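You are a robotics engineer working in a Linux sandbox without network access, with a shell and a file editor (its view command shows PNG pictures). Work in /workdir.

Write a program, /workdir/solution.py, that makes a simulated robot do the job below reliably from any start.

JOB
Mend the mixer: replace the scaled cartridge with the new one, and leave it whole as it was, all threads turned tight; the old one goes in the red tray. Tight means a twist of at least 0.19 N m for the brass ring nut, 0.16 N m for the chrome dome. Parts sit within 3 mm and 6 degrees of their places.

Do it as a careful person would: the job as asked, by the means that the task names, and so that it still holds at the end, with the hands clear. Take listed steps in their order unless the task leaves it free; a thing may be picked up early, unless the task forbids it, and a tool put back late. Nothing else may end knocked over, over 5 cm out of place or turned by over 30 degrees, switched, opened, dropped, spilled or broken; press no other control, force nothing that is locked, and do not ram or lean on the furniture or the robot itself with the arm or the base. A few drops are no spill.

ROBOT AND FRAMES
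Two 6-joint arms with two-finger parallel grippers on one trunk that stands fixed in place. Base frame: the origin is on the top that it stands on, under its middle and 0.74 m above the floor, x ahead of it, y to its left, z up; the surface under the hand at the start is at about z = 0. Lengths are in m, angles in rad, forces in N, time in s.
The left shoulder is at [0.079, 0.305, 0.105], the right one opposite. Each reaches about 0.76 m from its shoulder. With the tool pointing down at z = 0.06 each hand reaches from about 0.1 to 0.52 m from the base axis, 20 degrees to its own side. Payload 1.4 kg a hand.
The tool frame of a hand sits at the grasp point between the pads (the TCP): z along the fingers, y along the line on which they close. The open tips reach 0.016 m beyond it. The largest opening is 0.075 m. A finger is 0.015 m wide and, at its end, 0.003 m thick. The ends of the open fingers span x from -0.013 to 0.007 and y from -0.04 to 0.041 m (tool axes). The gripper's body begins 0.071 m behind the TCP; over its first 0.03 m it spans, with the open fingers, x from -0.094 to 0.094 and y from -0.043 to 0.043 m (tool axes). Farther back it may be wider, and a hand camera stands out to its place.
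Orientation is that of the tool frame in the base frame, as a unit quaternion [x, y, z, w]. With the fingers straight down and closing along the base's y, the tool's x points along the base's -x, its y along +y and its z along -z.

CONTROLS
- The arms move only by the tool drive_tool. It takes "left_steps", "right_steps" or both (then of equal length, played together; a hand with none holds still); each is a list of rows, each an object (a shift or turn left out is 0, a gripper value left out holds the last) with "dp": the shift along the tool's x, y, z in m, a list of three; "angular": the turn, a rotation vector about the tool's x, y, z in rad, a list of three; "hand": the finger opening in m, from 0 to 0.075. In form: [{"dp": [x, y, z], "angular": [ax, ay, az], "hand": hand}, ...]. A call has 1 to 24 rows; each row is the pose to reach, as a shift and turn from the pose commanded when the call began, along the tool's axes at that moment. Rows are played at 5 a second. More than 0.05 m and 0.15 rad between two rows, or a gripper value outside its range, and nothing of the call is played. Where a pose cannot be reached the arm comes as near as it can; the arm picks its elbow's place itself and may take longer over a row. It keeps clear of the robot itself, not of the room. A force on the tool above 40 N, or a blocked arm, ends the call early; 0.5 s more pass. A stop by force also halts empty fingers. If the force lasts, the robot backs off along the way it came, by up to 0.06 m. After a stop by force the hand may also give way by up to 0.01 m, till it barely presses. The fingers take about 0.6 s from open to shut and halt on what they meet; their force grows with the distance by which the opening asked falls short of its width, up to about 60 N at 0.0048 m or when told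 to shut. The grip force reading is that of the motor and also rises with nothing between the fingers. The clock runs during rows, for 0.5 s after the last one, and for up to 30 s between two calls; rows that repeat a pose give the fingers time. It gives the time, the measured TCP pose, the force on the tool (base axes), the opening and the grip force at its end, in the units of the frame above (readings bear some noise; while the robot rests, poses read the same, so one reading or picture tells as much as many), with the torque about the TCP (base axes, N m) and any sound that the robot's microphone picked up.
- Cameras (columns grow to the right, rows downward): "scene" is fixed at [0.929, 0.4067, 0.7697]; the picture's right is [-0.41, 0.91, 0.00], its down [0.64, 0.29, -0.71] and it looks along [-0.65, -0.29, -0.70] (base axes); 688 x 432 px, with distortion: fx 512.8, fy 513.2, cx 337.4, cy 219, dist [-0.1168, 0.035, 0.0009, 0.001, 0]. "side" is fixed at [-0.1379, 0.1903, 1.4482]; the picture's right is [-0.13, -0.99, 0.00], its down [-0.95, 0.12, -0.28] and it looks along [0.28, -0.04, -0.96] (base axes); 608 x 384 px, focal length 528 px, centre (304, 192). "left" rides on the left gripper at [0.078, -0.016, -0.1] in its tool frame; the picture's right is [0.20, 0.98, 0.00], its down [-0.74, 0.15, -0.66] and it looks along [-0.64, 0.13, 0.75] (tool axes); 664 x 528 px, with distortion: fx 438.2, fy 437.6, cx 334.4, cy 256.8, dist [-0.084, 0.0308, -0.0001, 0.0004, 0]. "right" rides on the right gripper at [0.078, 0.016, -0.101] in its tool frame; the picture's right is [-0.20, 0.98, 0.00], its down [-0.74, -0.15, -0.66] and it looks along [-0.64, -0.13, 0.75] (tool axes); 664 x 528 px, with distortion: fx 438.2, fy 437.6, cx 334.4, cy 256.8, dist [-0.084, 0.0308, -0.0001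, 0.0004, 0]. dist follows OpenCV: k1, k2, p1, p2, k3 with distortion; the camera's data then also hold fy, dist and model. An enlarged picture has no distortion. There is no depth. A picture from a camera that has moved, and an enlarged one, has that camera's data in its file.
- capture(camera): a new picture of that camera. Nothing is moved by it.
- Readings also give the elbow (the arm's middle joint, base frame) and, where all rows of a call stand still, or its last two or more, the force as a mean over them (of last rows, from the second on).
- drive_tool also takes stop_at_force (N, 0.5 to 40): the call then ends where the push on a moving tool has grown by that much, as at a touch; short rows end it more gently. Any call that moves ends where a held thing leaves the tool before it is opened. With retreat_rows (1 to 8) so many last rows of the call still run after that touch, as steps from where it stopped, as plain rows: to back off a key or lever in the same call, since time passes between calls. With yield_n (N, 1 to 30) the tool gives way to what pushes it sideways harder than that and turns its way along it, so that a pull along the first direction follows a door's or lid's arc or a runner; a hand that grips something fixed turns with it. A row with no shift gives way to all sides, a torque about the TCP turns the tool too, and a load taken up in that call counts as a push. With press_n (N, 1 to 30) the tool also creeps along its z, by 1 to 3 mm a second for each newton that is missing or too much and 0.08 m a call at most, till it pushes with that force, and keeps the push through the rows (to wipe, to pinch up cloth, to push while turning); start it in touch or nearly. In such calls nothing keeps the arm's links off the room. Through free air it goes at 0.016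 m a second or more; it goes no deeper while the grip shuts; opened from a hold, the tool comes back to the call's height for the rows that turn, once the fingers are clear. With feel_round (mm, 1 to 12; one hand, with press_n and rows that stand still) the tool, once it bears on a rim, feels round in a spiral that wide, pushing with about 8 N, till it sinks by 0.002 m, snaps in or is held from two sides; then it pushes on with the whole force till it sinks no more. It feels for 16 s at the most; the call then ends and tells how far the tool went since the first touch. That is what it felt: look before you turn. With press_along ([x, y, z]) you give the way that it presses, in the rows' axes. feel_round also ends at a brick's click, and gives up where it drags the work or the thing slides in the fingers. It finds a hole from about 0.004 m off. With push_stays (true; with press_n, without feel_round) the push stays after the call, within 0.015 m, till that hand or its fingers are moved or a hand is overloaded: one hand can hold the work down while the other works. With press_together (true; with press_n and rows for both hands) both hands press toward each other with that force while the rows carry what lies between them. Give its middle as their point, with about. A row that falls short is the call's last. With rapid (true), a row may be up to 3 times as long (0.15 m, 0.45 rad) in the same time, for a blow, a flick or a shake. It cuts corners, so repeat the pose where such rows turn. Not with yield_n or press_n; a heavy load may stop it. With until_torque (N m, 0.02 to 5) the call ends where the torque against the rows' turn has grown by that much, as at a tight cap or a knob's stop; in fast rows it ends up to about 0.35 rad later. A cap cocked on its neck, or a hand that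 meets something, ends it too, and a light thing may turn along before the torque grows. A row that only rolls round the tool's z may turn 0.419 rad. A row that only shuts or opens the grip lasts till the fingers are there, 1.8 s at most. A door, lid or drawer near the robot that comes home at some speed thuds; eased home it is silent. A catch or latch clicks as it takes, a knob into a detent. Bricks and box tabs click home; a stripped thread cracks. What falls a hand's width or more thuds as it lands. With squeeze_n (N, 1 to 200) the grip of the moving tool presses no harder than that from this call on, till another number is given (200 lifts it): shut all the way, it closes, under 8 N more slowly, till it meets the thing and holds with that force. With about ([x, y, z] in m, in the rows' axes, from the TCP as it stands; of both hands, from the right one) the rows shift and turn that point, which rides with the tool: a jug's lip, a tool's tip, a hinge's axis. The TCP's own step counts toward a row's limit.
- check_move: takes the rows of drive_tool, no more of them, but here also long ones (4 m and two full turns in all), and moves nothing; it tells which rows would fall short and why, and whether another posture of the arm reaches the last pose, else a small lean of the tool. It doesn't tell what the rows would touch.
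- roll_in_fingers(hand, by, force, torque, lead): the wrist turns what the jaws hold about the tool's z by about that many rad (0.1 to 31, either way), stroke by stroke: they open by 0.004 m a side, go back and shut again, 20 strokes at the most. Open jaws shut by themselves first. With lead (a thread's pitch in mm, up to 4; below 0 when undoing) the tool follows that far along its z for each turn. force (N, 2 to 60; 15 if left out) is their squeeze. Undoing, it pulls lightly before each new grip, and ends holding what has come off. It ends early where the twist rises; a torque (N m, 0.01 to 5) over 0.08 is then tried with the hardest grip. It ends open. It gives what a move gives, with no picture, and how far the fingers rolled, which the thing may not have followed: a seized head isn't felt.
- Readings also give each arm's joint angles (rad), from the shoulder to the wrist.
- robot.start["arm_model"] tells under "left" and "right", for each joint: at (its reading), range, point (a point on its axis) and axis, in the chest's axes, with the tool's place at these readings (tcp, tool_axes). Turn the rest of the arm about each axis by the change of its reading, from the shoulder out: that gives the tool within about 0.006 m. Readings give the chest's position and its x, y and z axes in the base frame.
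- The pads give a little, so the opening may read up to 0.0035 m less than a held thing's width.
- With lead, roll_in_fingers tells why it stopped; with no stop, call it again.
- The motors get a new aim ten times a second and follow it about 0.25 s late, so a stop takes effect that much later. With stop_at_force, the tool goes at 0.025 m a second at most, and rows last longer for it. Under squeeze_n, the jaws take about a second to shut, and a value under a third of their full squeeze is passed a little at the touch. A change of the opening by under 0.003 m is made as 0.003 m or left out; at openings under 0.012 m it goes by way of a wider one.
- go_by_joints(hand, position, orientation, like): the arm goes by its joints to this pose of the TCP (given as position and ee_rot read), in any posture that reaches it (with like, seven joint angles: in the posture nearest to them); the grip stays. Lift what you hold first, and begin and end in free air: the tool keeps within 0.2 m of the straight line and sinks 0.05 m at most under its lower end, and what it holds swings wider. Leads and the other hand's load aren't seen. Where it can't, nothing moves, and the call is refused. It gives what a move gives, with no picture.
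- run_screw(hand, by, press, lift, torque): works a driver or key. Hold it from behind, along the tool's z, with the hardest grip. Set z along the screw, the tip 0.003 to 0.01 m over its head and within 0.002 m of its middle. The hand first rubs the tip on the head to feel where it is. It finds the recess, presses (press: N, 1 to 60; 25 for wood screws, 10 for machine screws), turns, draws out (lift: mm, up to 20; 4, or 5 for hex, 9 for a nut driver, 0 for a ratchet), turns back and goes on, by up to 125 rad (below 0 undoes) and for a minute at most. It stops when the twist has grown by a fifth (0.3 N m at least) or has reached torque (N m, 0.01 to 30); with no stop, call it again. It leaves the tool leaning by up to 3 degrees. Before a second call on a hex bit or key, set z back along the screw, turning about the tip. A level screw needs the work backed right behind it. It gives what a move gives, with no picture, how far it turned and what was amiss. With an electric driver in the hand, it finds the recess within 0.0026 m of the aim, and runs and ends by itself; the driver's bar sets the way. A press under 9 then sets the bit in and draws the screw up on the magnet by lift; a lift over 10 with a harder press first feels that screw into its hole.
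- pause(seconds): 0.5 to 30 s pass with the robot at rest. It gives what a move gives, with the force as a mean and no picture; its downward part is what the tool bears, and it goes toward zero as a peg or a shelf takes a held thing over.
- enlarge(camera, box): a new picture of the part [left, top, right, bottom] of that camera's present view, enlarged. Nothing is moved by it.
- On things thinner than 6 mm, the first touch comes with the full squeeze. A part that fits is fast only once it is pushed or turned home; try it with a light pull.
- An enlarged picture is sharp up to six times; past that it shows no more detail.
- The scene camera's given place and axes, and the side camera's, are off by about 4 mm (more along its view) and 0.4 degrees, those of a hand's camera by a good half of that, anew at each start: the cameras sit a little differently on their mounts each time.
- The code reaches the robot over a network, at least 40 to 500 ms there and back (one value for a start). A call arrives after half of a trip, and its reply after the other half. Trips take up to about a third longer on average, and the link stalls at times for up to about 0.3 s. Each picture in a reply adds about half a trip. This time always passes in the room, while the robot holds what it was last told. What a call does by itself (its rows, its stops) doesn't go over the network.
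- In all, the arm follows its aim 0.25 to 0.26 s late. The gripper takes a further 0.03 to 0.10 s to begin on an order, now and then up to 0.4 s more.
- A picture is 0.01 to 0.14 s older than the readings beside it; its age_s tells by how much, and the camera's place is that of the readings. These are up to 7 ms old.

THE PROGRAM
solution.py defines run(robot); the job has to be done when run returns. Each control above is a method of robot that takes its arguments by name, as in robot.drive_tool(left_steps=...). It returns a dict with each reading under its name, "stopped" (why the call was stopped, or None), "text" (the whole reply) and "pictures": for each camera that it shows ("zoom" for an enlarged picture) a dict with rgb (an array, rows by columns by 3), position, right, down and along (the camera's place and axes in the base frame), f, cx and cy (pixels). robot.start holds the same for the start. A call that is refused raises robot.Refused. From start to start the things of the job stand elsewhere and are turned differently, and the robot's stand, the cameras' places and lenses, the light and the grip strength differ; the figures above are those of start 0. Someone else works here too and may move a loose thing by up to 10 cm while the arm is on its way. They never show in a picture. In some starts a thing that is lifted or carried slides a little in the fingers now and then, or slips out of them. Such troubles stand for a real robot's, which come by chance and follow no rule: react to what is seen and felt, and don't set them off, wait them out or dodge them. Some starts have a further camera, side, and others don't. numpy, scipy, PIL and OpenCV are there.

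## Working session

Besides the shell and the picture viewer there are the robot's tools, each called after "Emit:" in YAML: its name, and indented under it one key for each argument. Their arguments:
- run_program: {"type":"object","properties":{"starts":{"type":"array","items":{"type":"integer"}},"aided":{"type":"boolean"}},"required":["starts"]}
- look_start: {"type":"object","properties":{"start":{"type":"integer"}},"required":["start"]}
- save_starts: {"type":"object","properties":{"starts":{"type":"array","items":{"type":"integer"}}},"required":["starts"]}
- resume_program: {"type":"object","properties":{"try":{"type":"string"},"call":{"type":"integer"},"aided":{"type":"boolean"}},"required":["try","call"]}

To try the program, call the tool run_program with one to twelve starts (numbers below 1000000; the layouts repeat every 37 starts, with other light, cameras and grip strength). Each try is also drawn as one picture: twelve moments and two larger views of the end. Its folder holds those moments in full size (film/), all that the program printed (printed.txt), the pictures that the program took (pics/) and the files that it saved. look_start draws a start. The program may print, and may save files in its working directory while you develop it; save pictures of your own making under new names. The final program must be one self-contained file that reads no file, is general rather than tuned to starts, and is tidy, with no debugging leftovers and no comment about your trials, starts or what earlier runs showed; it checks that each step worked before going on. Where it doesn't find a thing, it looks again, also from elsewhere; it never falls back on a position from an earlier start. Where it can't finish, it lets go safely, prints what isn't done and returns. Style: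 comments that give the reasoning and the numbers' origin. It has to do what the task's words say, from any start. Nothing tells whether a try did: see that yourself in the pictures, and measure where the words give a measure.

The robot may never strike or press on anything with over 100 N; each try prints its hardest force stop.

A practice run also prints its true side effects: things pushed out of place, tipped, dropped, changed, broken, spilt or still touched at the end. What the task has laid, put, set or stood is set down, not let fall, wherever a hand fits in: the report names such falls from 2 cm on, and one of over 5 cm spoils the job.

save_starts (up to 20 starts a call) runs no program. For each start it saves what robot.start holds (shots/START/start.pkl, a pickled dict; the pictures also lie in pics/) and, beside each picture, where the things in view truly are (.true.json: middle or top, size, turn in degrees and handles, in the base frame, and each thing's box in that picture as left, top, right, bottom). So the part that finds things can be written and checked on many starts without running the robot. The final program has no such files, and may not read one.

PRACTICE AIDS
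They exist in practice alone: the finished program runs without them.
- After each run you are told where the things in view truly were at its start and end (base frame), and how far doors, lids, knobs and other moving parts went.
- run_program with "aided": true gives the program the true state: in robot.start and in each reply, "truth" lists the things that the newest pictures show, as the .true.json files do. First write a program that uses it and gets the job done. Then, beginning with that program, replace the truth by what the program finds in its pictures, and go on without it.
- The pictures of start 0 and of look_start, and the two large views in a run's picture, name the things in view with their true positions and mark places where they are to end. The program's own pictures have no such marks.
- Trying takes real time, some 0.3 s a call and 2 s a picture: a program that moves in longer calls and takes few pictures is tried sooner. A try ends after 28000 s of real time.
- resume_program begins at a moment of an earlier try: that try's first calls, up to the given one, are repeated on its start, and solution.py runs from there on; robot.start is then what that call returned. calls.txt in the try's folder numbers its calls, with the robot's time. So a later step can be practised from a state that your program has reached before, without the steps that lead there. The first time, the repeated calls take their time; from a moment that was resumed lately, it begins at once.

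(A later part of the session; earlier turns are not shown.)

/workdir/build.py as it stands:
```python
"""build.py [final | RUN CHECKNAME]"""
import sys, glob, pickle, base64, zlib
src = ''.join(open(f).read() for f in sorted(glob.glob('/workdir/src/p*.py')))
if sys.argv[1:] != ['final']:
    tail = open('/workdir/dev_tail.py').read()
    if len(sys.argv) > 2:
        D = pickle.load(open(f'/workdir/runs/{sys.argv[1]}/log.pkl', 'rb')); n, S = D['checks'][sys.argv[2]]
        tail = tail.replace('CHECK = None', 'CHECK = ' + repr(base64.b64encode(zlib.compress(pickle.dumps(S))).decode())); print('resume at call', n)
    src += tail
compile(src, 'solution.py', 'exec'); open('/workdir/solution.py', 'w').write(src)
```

```bash
cd /workdir && cat src/p5*.py
```

```text
# ---------------------------------------------------------------------------- the bench

PAD = np.array([0.0, 0.0, 8 * MM])      # the point between the pads that is put on a part's axis
CIRCLE = np.radians(np.arange(0, 360, 15))
QUARTERS = CIRCLE[::6]
LYING = Pose((-36.5 * MM, 0, 17.5 * MM), turn([0, math.pi / 2, 0]))    # a cartridge on its side


class Part(Thing):
    """A part of the mixer: its width where it is gripped, and how low the finger tips may go."""

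    def __init__(self, name, kind, width, tips, colour=None):
        super().__init__(name, ROUND_CARTRIDGE if kind == 'cartridge' else assembly(kind))
        self.kind, self.width, self.tips, self.colour = kind, width * MM, tips * MM, colour
        self.round = kind in ('dome', 'nut')
        self.keyed = True       # whether its turn about its own axis is known

    @property
    def upright(self):
        return self.pose.tilt < 0.4

    @property
    def middle(self):
        return self.pose(self.shape.corners[:, 2].max() / 2 * UP)

    def width_at(self, grip):
        """What the fingers shut on; a cartridge may be held by its body, its neck or its stem."""
        if self.kind != 'cartridge':
            return self.width
        height = grip(PAD)[2]
        return 35 * MM if height < 36 * MM else 24 * MM if height < 57 * MM else self.width

    def opening(self, grip):
        """How far the fingers open for a grip: wide, but no wider than needed round a lying part."""
        askew = abs(grip.R[2, 1])
        return min(OPEN, self.width_at(grip) + (26 * MM if self.upright else 13 * MM + 24 * MM * askew))

    def resting(self):
        """The ways it can rest on a level surface, with its middle over the origin."""
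        ways = [standing((0, 0, 0), yaw) for yaw in (CIRCLE if self.kind == 'lever' else [0])]
        if self.kind == 'cartridge':
            ways += [standing((0, 0, 0), yaw) @ LYING for yaw in CIRCLE]
        return ways


def flanks(view, place):
    """Both sides of the outline of the new cartridge standing there: their yaws, and radii in mm."""
    red, _, blue = view.tones.transpose(2, 0, 1)
    toward, radii = view.camera.p - place, np.arange(15.5, 22, 0.25)
    grazing = math.acos(min(17.5 * MM / gap(view.camera.p, place), 1))
    for yaw in math.atan2(toward[1], toward[0]) + np.array([-grazing, grazing]):
        points = place + (radii[:, None, None] * heading(yaw) + np.arange(8, 33)[:, None] * UP) * MM
        drops = -np.gradient(view.sample(blue - red, view.project(points)).mean(1))[None]
        yield yaw, best_peaks(radii, drops, (drops > 0.4 * drops.max()) * radii)[0][0]


class Bench:
    """Finds the things on the table, and keeps track of them."""

    def __init__(self, arm):
        self.arm = arm
        self.foot = arm.kin.points[0] * [1, 1, 0]
        self.mixer, self.tray = Thing('mixer', assembly('mixer')), Thing('red tray', TRAY)
        self.lever = Part('lever', 'lever', 44.5, 4.5)
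        self.dome = Part('chrome dome', 'dome', 46, 3.5)
        self.nut = Part('ring nut', 'nut', 35.8, 8.5, 'brass')
        self.old = Part('scaled cartridge', 'cartridge', 9, 58.5)
        self.new = Part('new cartridge', 'cartridge', 9, 58.5, 'blue')
        self.mounted = [self.old, self.nut, self.dome, self.lever]
        self.held, self.grip = None, None       # the grip is the tool's pose in the part's frame
        self.board = None

    def things(self, *but):
        """All that is known to stand about."""
        every = self.mixer, self.tray, self.lever, self.dome, self.nut, self.old, self.new
        return [thing for thing in every if thing.pose and thing is not self.held
                and all(thing.name != other.name for other in but)]

    def load(self, tool):
        """The held part, as a list of none or one thing, when the tool has this pose."""
        return [Thing('load', self.held.shape, tool @ self.grip.inv())] if self.held else []

    def lowest(self, tool):
        hand = Thing('hand', hand_shape(round(self.arm.width / MM), True), tool)
        return min(thing.heights[0] for thing in [hand, *self.load(tool)])

    def ceiling(self):
        """The height above which the hand is clear; until the mixer is found, a generous one."""
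        return max(thing.heights[1] for thing in self.things()) + 15 * MM if self.mixer.pose else 0.22

    def level(self, points):
        """Height of the surface under each point."""
        def within(thing, size):
            return (np.abs(thing.pose.inv()(points)[:, :2]) < np.array(size) / 2).all(1)
        return np.select([within(self.mixer, PLATE_SIZE), within(self.tray, TRAY_SIZE), self.board.covers(points)],
                         [PLATE_TOP, TRAY_FLOOR, BOARD_TOP], 0.0)

    def seat(self, part):
        return self.mixer.pose.raised(SEATS[part.kind] * MM)

    # ------------------------------------------------------------------------ looking about

    def look_over(self, middle, reach, count, seed=0):
        """Pictures that between them cover a patch of the table.  The hand must be aloft.

        It stays within 0.3 m of its foot, for tall things may stand behind the board.
        """
        arm, floor = self.arm, self.ceiling() + 10 * MM
        cells = middle * [1, 1, 0] + level_shifts(reach, reach / 7)
        cells = cells[[gap(c, middle) < reach and gap(c, self.foot) > 0.07 and c[0] > self.foot[0] for c in cells]]
        spread = math.atan2(reach, gap(middle, self.foot))
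        choice = sum((postures(arm, arm.bearing(middle) + a * spread, 900, seed) for a in (-1, 0, 1)), [])
        choice, shown = foresee(arm, choice, cells, lambda tool: 0.14 < gap(tool.p, self.foot) < 0.3
                                and floor < self.lowest(tool) < floor + 0.03 + reach / 2)
        return [self.look_from(q) for q in tour(arm.q, covering(choice, shown, count))]

    def look_from(self, q):
        self.arm.swing(q)
        return self.arm.look()

    def survey(self):
        """Calibrate the camera and the arm, and find the board, the mixer and the tray."""
        arm, views = self.arm, []
        middle = self.foot + 0.24 * heading(0)
        for seed in range(3):
            views += self.look_over(middle, 0.3 + 0.05 * seed, 4, seed)
            fit_mount(arm, views)
            pose, score = (plan := Plan(views, middle, 0.6, BOARD_TOP)).rectangle(
                1.1 * plan.share('green') - 0.1, BOARD_SIZE)
            if score > 0.45:
                break
        else:
            raise GiveUp('the green board is not to be seen')
        self.board = Landmark(BOARD_SIZE, BOARD_TOP, True, pose)
        calibrate(arm, views, [self.board], (150, 150, 80, 40, 20, 8))
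        plate = self.find_plate(views)
        marks = plate(np.r_[box((-0.08, 0.08), (-0.06, 0.06), (PLATE_TOP,)), [0.163 * UP]])
        choice, shown = foresee(arm, postures(arm, arm.bearing(plate.p), 7000, 0), marks, lambda tool: (
            0.215 < tool.p[2] < 0.3 and 0.14 < gap(tool.p, self.foot) < gap(plate.p, self.foot) + 0.03), 12)
        views += [self.look_from(q) for q in tour(arm.q, spread_out(choice[shown.sum(1) >= 4], 12))]
        calibrate(arm, views, [self.board], (100, 50, 20, 8))
        self.find_mixer(views)
        plate = Landmark(PLATE_SIZE, PLATE_TOP, False, standing(self.mixer.pose.p * [1, 1, 0], self.mixer.pose.yaw))
        # What stands on the plate hides some of its edges, and the plate some of the board's.
        bulk = Shape(*SOLIDS['mixer'][1:], box((-78, 78), (-58, 58), (10, 16)))
        others = [Thing('bulk', bulk, plate.pose), *self.mounted]
        if calibrate(arm, views, [self.board, plate], (14, 8, 4, 3, 2.5), others) < 0.5:
            raise GiveUp('the arm cannot be calibrated: the pictures do not agree')
        self.move_mixer(plate.pose)
        self.find_tray(views)
        self.search(self.new, views, middle, 0.35)

    def find_plate(self, views):
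        """The mixer's base plate shows as a gap in the board's green."""
        plan = Plan(views, self.board.pose.p, 0.35, BOARD_TOP)
        bare = np.clip(1 - 3 * plan.share('green') - 3 * plan.share('red'), -1, 1)
        pose, score = plan.rectangle(bare * self.board.covers(plan.cells, -5 * MM), PLATE_SIZE)
        if score < 0.3:
            raise GiveUp('the mixer is not to be seen on the board')
        return pose

    def stack(self):
        """The mixer with all that is on it, as one shape."""
        return assembly('mixer', *[part.kind for part in self.mounted])

    def find_mixer(self, views):
        """The plate gives the mixer's place, and the spout which way it faces."""
        plate = self.find_plate(views)
        poses = [plate.turned(yaw * UP) for yaw in np.radians([-3, 0, 3, 177, 180, 183])]
        pose = scan(views[-6:], self.stack(), poses, level_shifts(18 * MM, 3 * MM), 3 * MM)[0][1]
        self.move_mixer(refine(views[-6:], self.stack(), pose, level_freedom(5 * MM, 1 * MM, 0.05))[0])

    def move_mixer(self, pose):
        """Take the mixer to stand upright, with its rim where this pose has it."""
        rim = SEATS['dome'] * MM * UP
        self.mixer.pose = standing(pose(rim) - rim, pose.yaw)
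        for part in self.mounted:
            part.pose = self.seat(part)

    def find_tray(self, views):
        for seed in range(3):
            plan = Plan(views, self.board.pose.p, 0.5, TRAY_RIM)
            self.tray.pose, score = plan.rectangle(2 * plan.share('red') - 1, TRAY_SIZE)
            if score > 0.75:
                return
            seen = score > 0.2
            views = self.look_over(self.tray.pose.p if seen else self.board.pose.p, 0.12 if seen else 0.4, 4, seed)
        raise GiveUp('the red tray is not to be seen')

    def search(self, part, views, middle, reach):
        """Search the pictures for a part that rests somewhere about there; True if it is found."""
        plan = Plan(views, middle, reach, 20 * MM)
        likely = plan.share(part.colour) > 0.5 if part.colour else plan.share('green') < 0.4
        cells = plan.cells[likely & plan.seen.any(0)]
        cells = np.concatenate([cells + [x, y, 0] for x in (0, 2 * MM) for y in (0, 2 * MM)])
        cells[:, 2] = self.level(cells)
        tiles, others, found = np.round(cells[:, :2] / 0.06), self.things(part), []
        for tile in np.unique(tiles, axis=0):
            inside = cells[(tiles == tile).all(1)]
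            centre = inside.mean(0)
            near = sorted((view for view in views if view.sees(centre[None] + 20 * MM * UP, 20)[0]),
                          key=lambda view: np.linalg.norm(view.camera.p - centre))[:3]
            poses = [pose.shifted(centre) for pose in part.resting()]
            found += [(*entry, near) for entry in scan(near, part.shape, poses, inside - centre, 2 * MM, others)[:2]]
        best = 0.0, None
        for _, pose, near in sorted(found, key=lambda entry: -entry[0])[:4]:
            pose, share = refine(near, part.shape, pose, level_freedom(4 * MM, 1 * MM, 0.15), others)
            best = max(best, (share, pose), key=lambda entry: entry[0])
        if best[0] > 0.3:
            part.pose, part.keyed = best[1], part is not self.new
        return best[0] > 0.3

    def find(self, part, near):
        """Look for a part round a place, then farther and farther afield."""
        for seed, (middle, reach) in enumerate([(near, 0.13), (near, 0.2), (self.board.pose.p, 0.38)]):
            if self.search(part, self.look_over(middle, reach, 3 + seed, seed), middle, reach):
                return
        raise GiveUp(f'the {part.name} is not to be found')

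    # ------------------------------------------------------------------------ looking closely

    def measure(self, part, view):
        """Update a resting part's pose from a close picture; False if it is not there."""
        others = self.things(part)
        pose = part.pose.raised(self.level(part.middle[None])[0] - part.heights[0])
        turns = [0] if part.upright and part is not self.lever else [-0.12, -0.06, 0, 0.06, 0.12]
        poses = [pose.turned(yaw * UP, part.middle) for yaw in turns]
        pose = scan([view], part.shape, poses, level_shifts(9 * MM, 1.5 * MM), 1.5 * MM, others)[0][1]
        freedom = level_freedom(3 * MM, 0.7 * MM, 0.06 * (len(turns) > 1))
        pose, share = refine([view], part.shape, pose, freedom, others)
        if share > 0.3:
            part.pose = pose
        return share > 0.3

    def measure_mixer(self, view):
        """Update the mixer's pose, as seen from near where the hand is to work; False if it is gone."""
        others = self.load(view.tool) + self.things(self.mixer, *self.mounted)
        pose = standing(self.mixer.pose.p * [1, 1, 0], self.mixer.pose.yaw)
        pose = scan([view], self.stack(), [pose], level_shifts(6 * MM, 1.5 * MM), 1.5 * MM, others)[0][1]
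        pose, share = refine([view], self.stack(), pose, level_freedom(3 * MM, 1 * MM, 0.01), others)
        if share > 0.3:
            self.move_mixer(pose)
        return share > 0.3

    def measure_held(self, view):
        """Update the grip.  Between flat pads a part can only slide in their plane, or spin."""
        shape, guess = self.held.shape, view.tool @ self.grip.inv()
        (x, y, z), pad, still = view.tool.R.T, view.tool(PAD), np.zeros(3)
        freedom = np.array([2 * MM * np.r_[x, still], 0.4 * MM * np.r_[y, still], 1.5 * MM * np.r_[z, still],
                            0.015 * np.r_[np.cross(y, guess.p - pad), y],
                            0.03 * (self.held is self.lever) * np.r_[still, guess.R[:, 2]]])
        pose, share = refine([view], shape, guess, freedom)
        poses = [guess.turned(pitch * y, pad) for pitch in np.arange(-0.48, 0.5, 0.06)]
        shifts = level_shifts(12 * MM, 1.5 * MM) @ np.array([x, z, y])
        slid, slid_share = refine([view], shape, scan([view], shape, poses, shifts, 1.5 * MM)[0][1], 2 * freedom)
        self.grip = (slid if slid_share > share + 0.06 else pose).inv() @ view.tool
        return max(share, slid_share) > 0.3

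    def measure_stem(self, part, view):
        """Find an upright cartridge's turn, up to a quarter, from its square stem."""
        poses = [standing(part.pose.p, part.pose.yaw + yaw) for yaw in np.radians(np.arange(-44, 46, 2))]
        shifts = level_shifts(2 * MM, 0.5 * MM)
        stem = scan([view], Shape(STEM), poses, shifts, 0.5 * MM, self.things(part))[0][1]
        part.pose = standing(part.pose.p, stem.yaw)

    def shown(self, view, points, *but):
        """Which points the picture shows, past the hand, its load and the things about."""
        shown = view.sees(points, 3, 4 * MM)
        for thing in self.load(view.tool) + self.things(*but):
            shown &= ~thing.hides(view.camera.p, points, 5 * MM)
        return shown

    def is_clear(self, view, spot):
        """Whether the picture shows nothing but the board round a spot, as far as it shows it."""
        cells = spot + level_shifts(25 * MM, 5 * MM)
        cells = cells[self.shown(view, cells)]
        return view.sample(view.colours['green'], view.project(cells)).sum() >= 0.9 * len(cells)

    def tray_stayed(self, view):
        """Whether the picture shows red where the tray should be, and none just round it."""
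        local = level_shifts(0.12, 4 * MM) + BOARD_TOP * UP
        cells, eye = self.tray.pose(local), self.tray.pose.inv()(view.camera.p)
        inner, edge, outer = (TRAY_HULL.hides(eye, local, grown * MM) for grown in (-6, 6, 25))
        shown, red = self.shown(view, cells, self.tray), view.sample(view.colours['red'], view.project(cells)) > 0
        return all(right[shown & zone].sum() > 0.92 * (shown & zone).sum()
                   for right, zone in ((red, inner), (~red, outer & ~edge)))
```

```bash
cd /workdir && sed -n 1,330p src/p6*.py
```

```text
# ---------------------------------------------------------------------------- the job

HOVER = 0.05            # how far above a grip the hand stops to look
LEAD = 1.5 * MM         # pitch of both threads
STROKE = 1.6            # a stroke turns the hand this far to each side of the arm's bearing
# Heights of a part's bottom, in mm: where it can first catch on the mixer as it comes down,
# and where it comes to rest; for the nut and the dome that is on the start of the thread.
CATCHES = {'cartridge': 118.0, 'nut': 133.5, 'dome': 130.0, 'lever': 149.5}
RESTS = {'cartridge': 76.5, 'nut': 117.5, 'dome': 120.0, 'lever': 136.0}
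TURNS = {'nut': 3.0, 'dome': 1.5}
TIGHT = {'nut': 0.19, 'dome': 0.16}


def hold(point, yaw, lean):
    """The tool pose that has the pads on a point."""
    tool = pointing_down(point, yaw, lean)
    return tool.shifted(-tool.R @ PAD)


def upright_hold(part, yaw, lean):
    """The hold on an upright part that takes the finger tips as low as they may go."""
    tips = (TIP - PAD[2]) * math.cos(lean) + 6.5 * MM * abs(math.sin(lean))
    return hold(part.pose((part.tips + tips) * UP), yaw, lean)


def best_of(options, merit):
    """The best option, by a merit of up to 1; the longer the search, the less will do."""
    best = 0.0, None
    for tried, option in enumerate(options):
        best = max(best, (merit(option), option), key=lambda entry: entry[0])
        if best[0] >= max(0.95 - tried / 200, 0.01):
            break
    return best[1]


class Job(Bench):
    """Takes the mixer apart and puts it together again."""

    def __init__(self, arm):
        super().__init__(arm)
        self.done = []

    # ------------------------------------------------------------------------ getting about

    def aloft(self, tool):
        """A pose above this one, not too near the arm's foot, from which the hand can swing."""
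        outward = max(0.0, 0.18 - gap(tool.p, self.foot))
        tool = tool.shifted(outward * heading(self.arm.bearing(tool.p)))
        for _ in range(3):
            tool = self.arm.leaned(tool.raised(max(0.0, self.ceiling() - self.lowest(tool))))
        return tool

    def rise(self):
        arm = self.arm
        if gap(arm.pose.p, self.foot) < 0.18 and self.lowest(arm.pose) < HOVER / 2:
            arm.move(arm.pose.raised(HOVER))
        if self.lowest(arm.pose) < self.ceiling() - 5 * MM:
            arm.move(self.aloft(arm.pose))

    def travel(self, tool):
        """Up, across and down again to a pose in free air."""
        self.rise()
        q = self.arm.joints_for(self.aloft(tool))
        if q is None:
            raise Mishap('a place is out of reach')
        self.arm.swing(q)
        self.arm.move(tool)

    def leeway(self, tool, opening, obstacles):
        """How well a pose suits the arm: 1 with room to spare all round, 0 or less if not at all."""
        q = self.arm.joints_for(tool)
        if q is None or self.arm.kin.room(q).min() < self.arm.SPARE - 0.01:
            return -1.0
        hand = Thing('hand', hand_shape(round(opening / MM), True), tool)
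        points = tool(hand.shape.probes)
        bulk = points[hand.shape.probes[:, 2] < -45 * MM]
        clearance = min((bulk[:, 2] - self.level(bulk)).min(), self.arm.clearance(q, tool, hand.shape) - 6 * MM,
                        *[hand.distance(thing) for thing in obstacles])
        # Nothing is known of what stands behind the board, so the hand rather keeps out of there.
        across = self.board.pose.R[:, 1] * np.sign((self.board.pose.p - self.foot) @ self.board.pose.R[:, 1])
        beyond = ((points - self.board.pose.p) @ across).max() - BOARD_SIZE[1] / 2
        return min(1.0, clearance / (12 * MM), np.delete(self.arm.kin.room(q), self.arm.PITCH).min() / 0.25,
                   np.interp(beyond, [0.02, 0.1], [1, 0.1]))

    def way_up(self, tool):
        """Poses along the way from a hold up to where the hand can swing."""
        hover = self.arm.leaned(tool.raised(HOVER))
        aloft = self.aloft(hover)
        return [tool, tool.toward(hover, 0.5), *[self.arm.leaned(hover.toward(aloft, k / 3)) for k in range(4)]]

    def access(self, tool, part, opening=None):
        """The least leeway on the way down to a hold on a part."""
        obstacles = self.things(part, *[self.mixer, *self.mounted] * (part in self.mounted))
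        opening = opening or part.opening(self.grip if part is self.held else part.pose.inv() @ tool)
        leeway = self.leeway(tool, opening, obstacles)
        if leeway <= 0:
            return leeway
        return min(leeway, *[self.leeway(pose, opening, obstacles) for pose in self.way_up(tool)[1:]])

    def is_allowed(self, tool):
        """Near the foot, the controller has the last word on whether the hand may go down."""
        return gap(tool.p, self.foot) > 0.22 or self.arm.allows(*self.way_up(tool)[::-1])

    # ------------------------------------------------------------------------ choosing grips

    def holds(self, part):
        """The ways to grip a part where it is, the better ones first."""
        if not part.upright:
            # In a tight spot the hand may come askew and tilted; the pads then square the part up.
            axis, body = part.pose.R[:, 2], part.pose(16 * MM * UP)
            return [hold(body, math.atan2(-axis[1], -axis[0]) + end + askew, lean).turned(tilt * axis, body)
                    for askew in (0, 0.25, -0.25, 0.42, -0.42) for tilt in (0, 0.28, -0.28)
                    for lean in (0, 0.38, -0.3) for end in (0, math.pi)]
        bearing = self.arm.bearing(part.pose.p)
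        sides = {'lever': [0, math.pi], 'cartridge': QUARTERS}.get(part.kind, CIRCLE)
        yaws = sorted(part.pose.yaw + np.array(sides), key=lambda yaw: abs(wrap(yaw - bearing)))
        return [upright_hold(part, yaw, lean) for lean in (0.35, 0.5, 0.2, 0, -0.2) for yaw in yaws]

    def home(self, part, grip):
        """Where a part so gripped would sit in the mixer; a round one is turned to suit the arm."""
        seat = self.seat(part)
        if part.round:
            yaw = (seat @ grip @ pointing_down((0, 0, 0), 0).inv()).yaw
            seat = seat.turned((self.arm.bearing(seat.p) - yaw) * UP)
        return seat

    def entry(self, part, grip):
        """The tool pose that holds a part upright, just above all that is on the mixer."""
        seat = self.home(part, grip)
        top = max(thing.heights[1] for thing in [self.mixer, *self.mounted] if thing is not part)
        return seat.raised(top + 6 * MM - seat.p[2]) @ grip

    def suits_mixer(self, part, grip):
        """Whether a part can be fitted, or taken off, with this grip."""
        home = self.home(part, grip) @ grip
        hand = Thing('hand', hand_shape(round(part.width / MM)), home)
        return (grip.R[2, 2] < -0.8 and part.width_at(grip) == part.width
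                and min(self.arm.room(self.entry(part, grip)), self.arm.room(home)) > self.arm.SPARE
                and all(hand.distance(thing) > 0 for thing in [self.mixer, *self.mounted] if thing is not part))

    def useful_holds(self, part):
        """The holds that get a part into the mixer, or stand it up, without another change of grip."""
        if part.upright:
            return (tool for tool in self.holds(part) if self.suits_mixer(part, part.pose.inv() @ tool))
        # Slanting by 45 degrees from the stem's end, a grip on the neck suits both ways of resting.
        axis = part.pose.R[:, 2]
        return iter([hold(part.pose(50 * MM * UP), math.atan2(-axis[1], -axis[0]), 0.8)])

    def best_hold(self, part):
        def merit(tool):
            access = self.access(tool, part)
            return access if access > 0 and self.is_allowed(tool) else 0.0
        tool = best_of(self.useful_holds(part), merit) or best_of(self.holds(part), merit)
        if tool is None:
            raise GiveUp(f'the {part.name} lies where the hand cannot get at it')
        return tool

    def attitude(self):
        """How the held part is best set down, with its middle over the origin."""
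        if self.grip.R[2, 2] < -0.6 or self.held.kind != 'cartridge':
            return Pose()
        # A lying cartridge is round: it keeps its roll, so that the fingers go on closing level.
        across = math.atan2(self.grip.R[1, 1], self.grip.R[0, 1])
        rolls = [LYING @ standing((0, 0, 0), side - across) for side in (math.pi / 2, -math.pi / 2)]
        return min(rolls, key=lambda roll: (roll @ self.grip).R[2, 2])

    def turns_at(self, spot):
        """Poses for the held part at a spot, those first that are easiest on the wrist."""
        poses = [standing(spot, yaw) @ self.attitude() for yaw in CIRCLE]
        return sorted(poses, key=lambda pose: -self.arm.room(pose @ self.grip))

    def spots(self, avoid):
        """Free places on the board; first those with most room, near the mixer and at an easy reach."""
        reach = np.array(BOARD_SIZE) / 2 - 40 * MM
        cells = self.board.pose(grid(np.linspace(-1, 1, 19) * reach[0], np.linspace(-1, 1, 7) * reach[1], [BOARD_TOP]))
        taken = np.concatenate([thing.pose(thing.shape.probes) for thing in self.things()] + [np.reshape(avoid, (-1, 3))])
        room = np.linalg.norm((cells[:, None] - taken)[..., :2], axis=2).min(1)
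        cost = [0.5 * gap(cell, self.mixer.pose.p) + abs(gap(cell, self.foot) - 0.27) for cell in cells]
        order = np.argsort(cost - 3 * np.minimum(room, 0.08))
        return cells[order][room[order] > 45 * MM]

    def parking(self, avoid):
        """A free pose on the board for the held part, from which it can be taken on with ease."""
        part, others = self.held, self.things()

        def merit(pose):
            there = copy.copy(part)
            there.pose = pose
            room = min(there.distance(thing) for thing in others) / (45 * MM)
            if room < 0.4 or (now := self.access(pose @ self.grip, part)) <= 0:
                return 0.0
            later = next(self.useful_holds(there), None)
            return min(room, now, max(0.05, self.access(later, there) if later else 0))
        pose = best_of((pose for spot in self.spots(avoid) for pose in self.turns_at(spot)[:12]), merit)
        if pose is None:
            raise GiveUp(f'there is no free place for the {part.name}')
        return pose

    # ------------------------------------------------------------------------ picking and placing

    def close_on(self, part, width, squeeze=200):
        """Shut the fingers; the pads give a little, so the opening may read a little low."""
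        if not -4 * MM < self.arm.fingers(0, squeeze) - width < 4 * MM:
            raise Mishap(f'the fingers missed the {part.name}')
        self.held_width = self.arm.width

    def take(self, part, grip):
        """Note a part as held.  The pads have centred it, and turned its axis into their plane."""
        pose, pad = grip.inv(), grip.inv()(grip(PAD) * UP)
        axis = pose.R[:, 2]
        pose = pose.turned(math.asin(axis[1]) * unit(np.cross([0, 1, 0], axis)), pad).shifted([0, -pad[1], 0])
        self.held, self.grip = part, pose.inv()
        if part in self.mounted:
            self.mounted.remove(part)

    def holding(self):
        return self.held is not None and self.arm.width > self.held_width - 5 * MM

    def let_go(self):
        part, arm = self.held, self.arm
        part.pose = arm.pose @ self.grip.inv()
        arm.ease()
        self.held = None
        arm.fingers(part.opening(self.grip))

    def look_at_held(self):
        view = self.arm.look()
        if not self.holding() or not self.measure_held(view):
            raise Mishap(f'the {self.held.name} is not in the fingers as it should be')
        return view

    def pick(self, part, tool):
        """Grip a resting part and lift it; False if it is no longer where it was."""
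        arm, grip = self.arm, part.pose.inv() @ tool
        self.rise()
        arm.fingers(part.opening(grip))
        self.travel(tool.raised(HOVER))
        if not self.measure(part, arm.look()):
            return False
        tool = part.pose @ grip
        arm.move(tool.raised(25 * MM))
        arm.settle(tool, 1 * MM)
        self.close_on(part, part.width_at(grip))
        self.take(part, part.pose.inv() @ arm.pose)
        arm.move(arm.pose.raised(HOVER), step=0.015)
        return True

    def set_down(self, pose):
        """Lower the held part from its hover till it bears on the surface, and let go."""
        self.arm.move((pose @ self.grip).raised(8 * MM), step=0.015)
        self.arm.press((pose @ self.grip).raised(-2 * MM), 3 * MM)
        part = self.held
        self.let_go()
        part.pose = pose
        self.arm.move(self.arm.pose.raised(HOVER), step=0.015)

    def park(self):
        """Set the held part down on a free place on the board."""
        taken = []
        for _ in range(5):
            pose = self.parking(taken)
            spot = pose(self.held.shape.corners[:, 2].max() / 2 * UP) * [1, 1, 0] + BOARD_TOP * UP
            if self.is_allowed(pose @ self.grip):
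                self.travel((pose @ self.grip).raised(HOVER))
                if self.is_clear(self.look_at_held(), spot):
                    return self.set_down(pose)
            taken.append(spot)
        raise GiveUp('the board is too crowded')

    def inspect(self, part, yaws):
        """Enlarged pictures of an upright cartridge from these sides; None once it is not there."""
        arm = self.arm
        for yaw in sorted(yaws, key=lambda yaw: abs(wrap(yaw - arm.bearing(part.pose.p)))):
            tool = arm.leaned(pointing_down(part.pose.p + 0.02 * heading(yaw) + 0.115 * UP, yaw))
            if self.access(tool, part, OPEN) > 0:
                self.travel(tool)
                view = arm.look(part.pose(45 * MM * UP), 40 * MM)
                yield view if self.measure(part, view) else None

    def read_key(self, part):
        """Find how an upright cartridge is turned; False if it is no longer where it was.

        The rib is square to the stem, and seen side-on it widens the outline by over 1 mm.
        """
        self.rise()
        self.arm.fingers(OPEN)
        view = next(self.inspect(part, CIRCLE), None)
        if view is None:
            return False
        self.measure_stem(part, view)
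        sides = part.pose.yaw + QUARTERS
        radii = np.full(4, np.nan)
        for view in self.inspect(part, sides):
            if view is None:
                return False
            self.measure_stem(part, view)
            for yaw, radius in flanks(view, part.pose.p):
                radii[np.argmin(np.abs(wrap(sides - yaw)))] = radius
            if np.diff(np.sort(radii))[-1] > 0.6:
                break
        # A side that could not be seen counts as half a rib.  The rib is a quarter turn from +x.
        quarter = np.argmax(np.nan_to_num(radii, nan=18.2)) - 1
        part.pose, part.keyed = part.pose.turned(QUARTERS[quarter] * UP), True
        return True

    def pick_up(self, part):
        """Get a part into the hand from wherever it rests, with the most useful grip there is."""
        for _ in range(4):
            if part.pose and (part.keyed or not part.upright or self.read_key(part)):
                if self.pick(part, self.best_hold(part)):
                    return
            self.rise()
            self.find(part, part.middle if part.pose else self.board.pose.p)
        raise GiveUp(f'the {part.name} is never where it was seen')

    def fetch(self, part):
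        """Get a part into the hand with a grip that suits the mixer, setting it down between grips."""
        for _ in range(6):
            if not self.held:
                self.pick_up(part)
            if part.keyed and self.suits_mixer(part, self.grip):
                return
            self.park()
        raise GiveUp(f'the {part.name} cannot be got into the hand the right way')

    # ------------------------------------------------------------------------ threads

    def round_axis(self, part, bottom, yaw):
```

```bash
cd /workdir && sed -n 331,600p src/p6*.py
```

```text
        """The upright hold on a threaded part whose bottom is at this height on the mixer."""
        height = bottom + part.tips + TIP
        return pointing_down(self.mixer.pose.p + height * UP, self.arm.bearing(self.mixer.pose.p) + yaw)

    def stroke(self, part, bottom, start, end, **options):
        """Turn the hand about the mixer's axis, following the thread; returns the yaw reached."""
        def path(share):
            turned = share * (end - start)
            return self.round_axis(part, bottom + LEAD * turned / (2 * math.pi), start + turned)
        self.arm.follow(path, (0.04, 0.135), **options)
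        return self.hand_yaw()

    def hand_yaw(self):
        x = self.arm.pose.R[:, 0]
        return wrap(math.atan2(-x[1], -x[0]) - self.arm.bearing(self.mixer.pose.p))

    def regrip(self, part, bottom, yaw):
        """Open the fingers and swing them back round the part."""
        arm = self.arm
        if arm.width < part.width + 10 * MM:
            arm.fingers(part.width + 16 * MM)
        start = self.hand_yaw()
        arm.arrived(arm.follow(lambda share: self.round_axis(part, bottom, start + share * (yaw - start)),
                               (0.04, 0.38), rest=2, rapid=True))
        if arm.pose.offset(self.round_axis(part, bottom, yaw))[0] > 1.5 * MM:
            arm.settle(self.round_axis(part, bottom, yaw), 1.5 * MM)

    def comes_free(self):
        """Pull lightly: 6 mm of pull moves a free part that far, one still on its thread 1 mm."""
        arm = self.arm
        before, start = arm.pose.p[2], arm.goal
        arm.push(start.raised(6 * MM))
        if arm.pose.p[2] - before > 3 * MM:
            return True
        arm.push(start, rest=1)
        return False

    def unscrew(self, part):
        arm, seat = self.arm, SEATS[part.kind] * MM
        arm.move(self.round_axis(part, seat + 0.03, self.hand_yaw()))
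        arm.move(self.round_axis(part, seat, self.hand_yaw()), step=0.01)
        turned = 0.0
        while turned < TURNS[part.kind] + 3:
            bottom = min(seat + turned * LEAD, RESTS[part.kind] * MM)
            self.regrip(part, bottom, -STROKE)
            self.close_on(part, part.width, 40 if turned else 200)
            reached = self.stroke(part, bottom + 0.5 * MM, -STROKE, STROKE)
            turned += max(reached + STROKE, 0.5) / (2 * math.pi)
            part.pose = self.mixer.pose.raised(RESTS[part.kind] * MM)
            grip = part.pose.inv() @ arm.pose
            if turned > TURNS[part.kind] and self.comes_free():
                arm.fingers(0)
                return self.take(part, grip)
        raise Mishap(f'the {part.name} does not come off its thread')

    def twist(self, part, bottom):
        """Turn on in small steps with the hardest grip; returns the most twist that was felt.

        The wrist's own friction is in the reading, so it is first read with open fingers.
        """
        arm, yaw, most = self.arm, 0.5, 0.0
        self.regrip(part, bottom, yaw + 0.3)
        self.stroke(part, bottom, yaw + 0.3, yaw, rest=2)
        idle = arm.torque[2]
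        self.close_on(part, part.width)
        for _ in range(20):
            yaw -= 0.035
            arm.push(self.round_axis(part, bottom - 0.5 * MM, yaw), rest=1)
            most = max(most, arm.torque[2] - idle)
            if most > TIGHT[part.kind] + 0.17:
                break
        arm.ease()
        return most

    def screw_on(self, part):
        """Run a part that rests on its thread's start down, and tighten it."""
        arm, seat, turned = self.arm, SEATS[part.kind] * MM, 0.0
        arm.move(self.round_axis(part, RESTS[part.kind] * MM, self.hand_yaw()), step=0.005)
        while turned < TURNS[part.kind] + 3:
            bottom = max(RESTS[part.kind] * MM - turned * LEAD, seat)
            self.regrip(part, bottom, STROKE)
            self.close_on(part, part.width, 40)
            reached = self.stroke(part, bottom - 1 * MM, STROKE, -STROKE, until_torque=0.22)
            turned += max(STROKE - reached, 0.5) / (2 * math.pi)
            if arm.stopped and self.twist(part, bottom) > TIGHT[part.kind] + 0.08:
                arm.fingers(part.width + 16 * MM)
                return turned
        raise Mishap(f'the {part.name} does not get tight')

    # ------------------------------------------------------------------------ taking apart

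    def look_at_mixer(self, tool):
        """Measure the mixer from a pose near this one; find it anew if someone has moved it."""
        for _ in range(3):
            target = self.mixer.pose
            self.travel(self.vantage(tool))
            view = self.look_at_held() if self.held else self.arm.look()
            if self.measure_mixer(view):
                return view
            self.rise()
            self.find_mixer(self.look_over(self.mixer.pose.p, 0.18, 4))
            tool = self.mixer.pose @ target.inv() @ tool
        raise GiveUp('the mixer is not to be seen clearly')

    def vantage(self, tool):
        """A pose above and a little beside this one, from which the most of the mixer's top shows."""
        view = View(self.arm.robot.start['pictures'][self.arm.side], self.arm)
        top = assembly(self.mounted[-1].kind) if self.mounted else Shape(lathe((23, 110), (23, 118)))
        pose = self.mounted[-1].pose if self.mounted else self.mixer.pose

        def shown(candidate):
            view.tool = candidate
            return len(expected_edges(view, top, pose, self.load(candidate), 3)[0])
        shifts = [reach * heading(yaw) for reach in (0.015, 0.035) for yaw in CIRCLE[::3]]
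        return max((self.aloft(tool.shifted(shift)) for shift in shifts), key=shown)

    def pull_off(self, part, grip):
        """Grip a push-fitted part and draw it straight up."""
        arm = self.arm
        tool = part.pose @ grip
        arm.move(tool.raised(0.03))
        arm.settle(tool, 1 * MM)
        self.close_on(part, part.width)
        grip = part.pose.inv() @ arm.pose
        arm.arrived(arm.push(arm.goal.raised(self.entry(part, grip).p[2] - arm.goal.p[2]), 4 * MM))
        self.take(part, grip)

    def take_off(self, part):
        """Get a part off the mixer and into the hand."""
        arm = self.arm
        tool = self.best_hold(part)
        grip = part.pose.inv() @ tool
        self.rise()
        arm.fingers(part.opening(grip))
        self.look_at_mixer(tool)
        arm.move(self.aloft(part.pose @ grip))
        if part.round:
            self.unscrew(part)
            arm.move(arm.pose.raised(self.entry(part, self.grip).p[2] - arm.pose.p[2]), step=0.008)
        else:
            self.pull_off(part, grip)
        if not self.holding():
            raise Mishap(f'the {part.name} stayed behind')

    def discard(self):
        """Set the held cartridge down in the middle of the tray."""
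        part, moved = self.held, True
        for seed in range(4):
            poses = self.turns_at(self.tray.pose.p + TRAY_FLOOR * UP)
            pose = best_of(poses, lambda pose: self.access(pose @ self.grip, part))
            if pose is None:
                raise GiveUp('the tray is out of reach')
            self.travel((pose @ self.grip).raised(HOVER))
            if self.tray_stayed(self.look_at_held()) or not moved:
                return self.set_down(pose)
            self.rise()
            before = self.tray.pose.p
            self.find_tray(self.look_over(before, 0.16, 3, seed))
            moved = gap(before, self.tray.pose.p) > 10 * MM
        raise GiveUp('the tray is never where it was seen')

    def remove(self, part):
        if part in self.mounted:
            self.take_off(part)
        if part is self.old:
            if not self.held:
                self.pick_up(part)
            self.discard()
        elif self.held:
            self.park()

    # ------------------------------------------------------------------------ putting together

    def slide_on(self, part):
        """Lower the held part onto the mixer, as far as it goes with a light push."""
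        arm = self.arm
        self.look_at_mixer(self.entry(part, self.grip))
        seat = self.home(part, self.grip)
        arm.move(self.entry(part, self.grip).raised(4 * MM), step=0.015)
        arm.settle(self.entry(part, self.grip), 1 * MM)
        deep = 97.0 if part.kind == 'cartridge' else RESTS[part.kind]
        for x, y, yaw in [(0, 0, 0), (2, 0, 0), (-2, 0, 0), (0, 2, 0), (0, -2, 0), (0, 0, 0.06), (0, 0, -0.06)]:
            tool = seat.turned(yaw * UP).shifted([x * MM, y * MM, 0]) @ self.grip
            arm.settle(tool.raised((CATCHES[part.kind] + 4 - SEATS[part.kind]) * MM))
            short = arm.press(arm.goal.raised((deep - CATCHES[part.kind] - 6) * MM), 6 * MM)
            if short < 7.5 * MM:
                return
            arm.ease()
        raise Mishap(f'the {part.name} does not go on')

    def thumb_down(self):
        """Press on the lever's cap with the shut finger tips, till it snaps home."""
        arm = self.arm
        arm.move(arm.pose.raised(35 * MM), step=0.015)
        arm.fingers(0)
        cap = self.seat(self.lever)(27.5 * MM * UP)
        tool = arm.leaned(pointing_down(cap + 0.025 * UP, self.arm.bearing(cap), 0.3))
        tool = tool.shifted(cap - tool([3 * MM, 0, TIP]))
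        arm.settle(tool.raised(5 * MM))
        arm.press(arm.goal.raised(-22 * MM), 14 * MM, 2 * MM)
        arm.ease()

    def fit(self, part):
        arm = self.arm
        self.fetch(part)
        self.slide_on(part)
        if not part.round and 'snap' not in arm.heard:
            home = self.home(part, self.grip) @ self.grip
            arm.press(arm.goal.raised(home.p[2] - arm.goal.p[2] - 13 * MM), 10 * MM, 2 * MM if part is self.lever else 3 * MM)
        self.let_go()
        self.mounted.append(part)
        part.pose = self.seat(part)
        if part.round:
            self.screw_on(part)
        if part is self.lever and 'snap' not in arm.heard:
            self.thumb_down()
        arm.move(arm.pose.raised(0.03), step=0.01)
        if part is self.lever:
            self.look_at_mixer(arm.pose)

    def recover(self, part):
        """Get the hand clear after a mishap, and find the part again if it has lost it."""
        arm = self.arm
        where, lost = arm.pose.p, self.held is not None and not self.holding()
        if lost:
            self.held, part.pose = None, None
        if self.held is None:
            arm.ease()
            arm.fingers(OPEN if lost else min(OPEN, arm.width + 25 * MM))
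        self.rise()
        if lost:
            self.find(part, where)

    def persist(self, step, part):
        for _ in range(4):
            try:
                return step(part)
            except Mishap as mishap:
                print(f'Trying again: {mishap}.')
                self.recover(part)
        raise GiveUp(f'the {part.name} gave trouble time and again')

    def mend(self):
        arm = self.arm
        if self.board is None:
            arm.move(arm.pose.raised(15 * MM))
            arm.move(arm.pose.raised(0.25 - arm.pose.p[2]))
            self.survey()
        steps = [(self.remove, part) for part in (self.lever, self.dome, self.nut, self.old)]
        steps += [(self.fit, part) for part in (self.new, self.nut, self.dome, self.lever)]
        for step, part in steps[len(self.done):]:
            self.persist(step, part)
            self.done.append(part.name)


def run(robot):
    Job(Arm(robot, 'left')).mend()
```

```bash
cd /workdir && python build.py && ls runs | tail -8
```

```text
028_start18
028_start3
028_start32
028_start7
029_start18
030_start18
031_start7
032_start0
```

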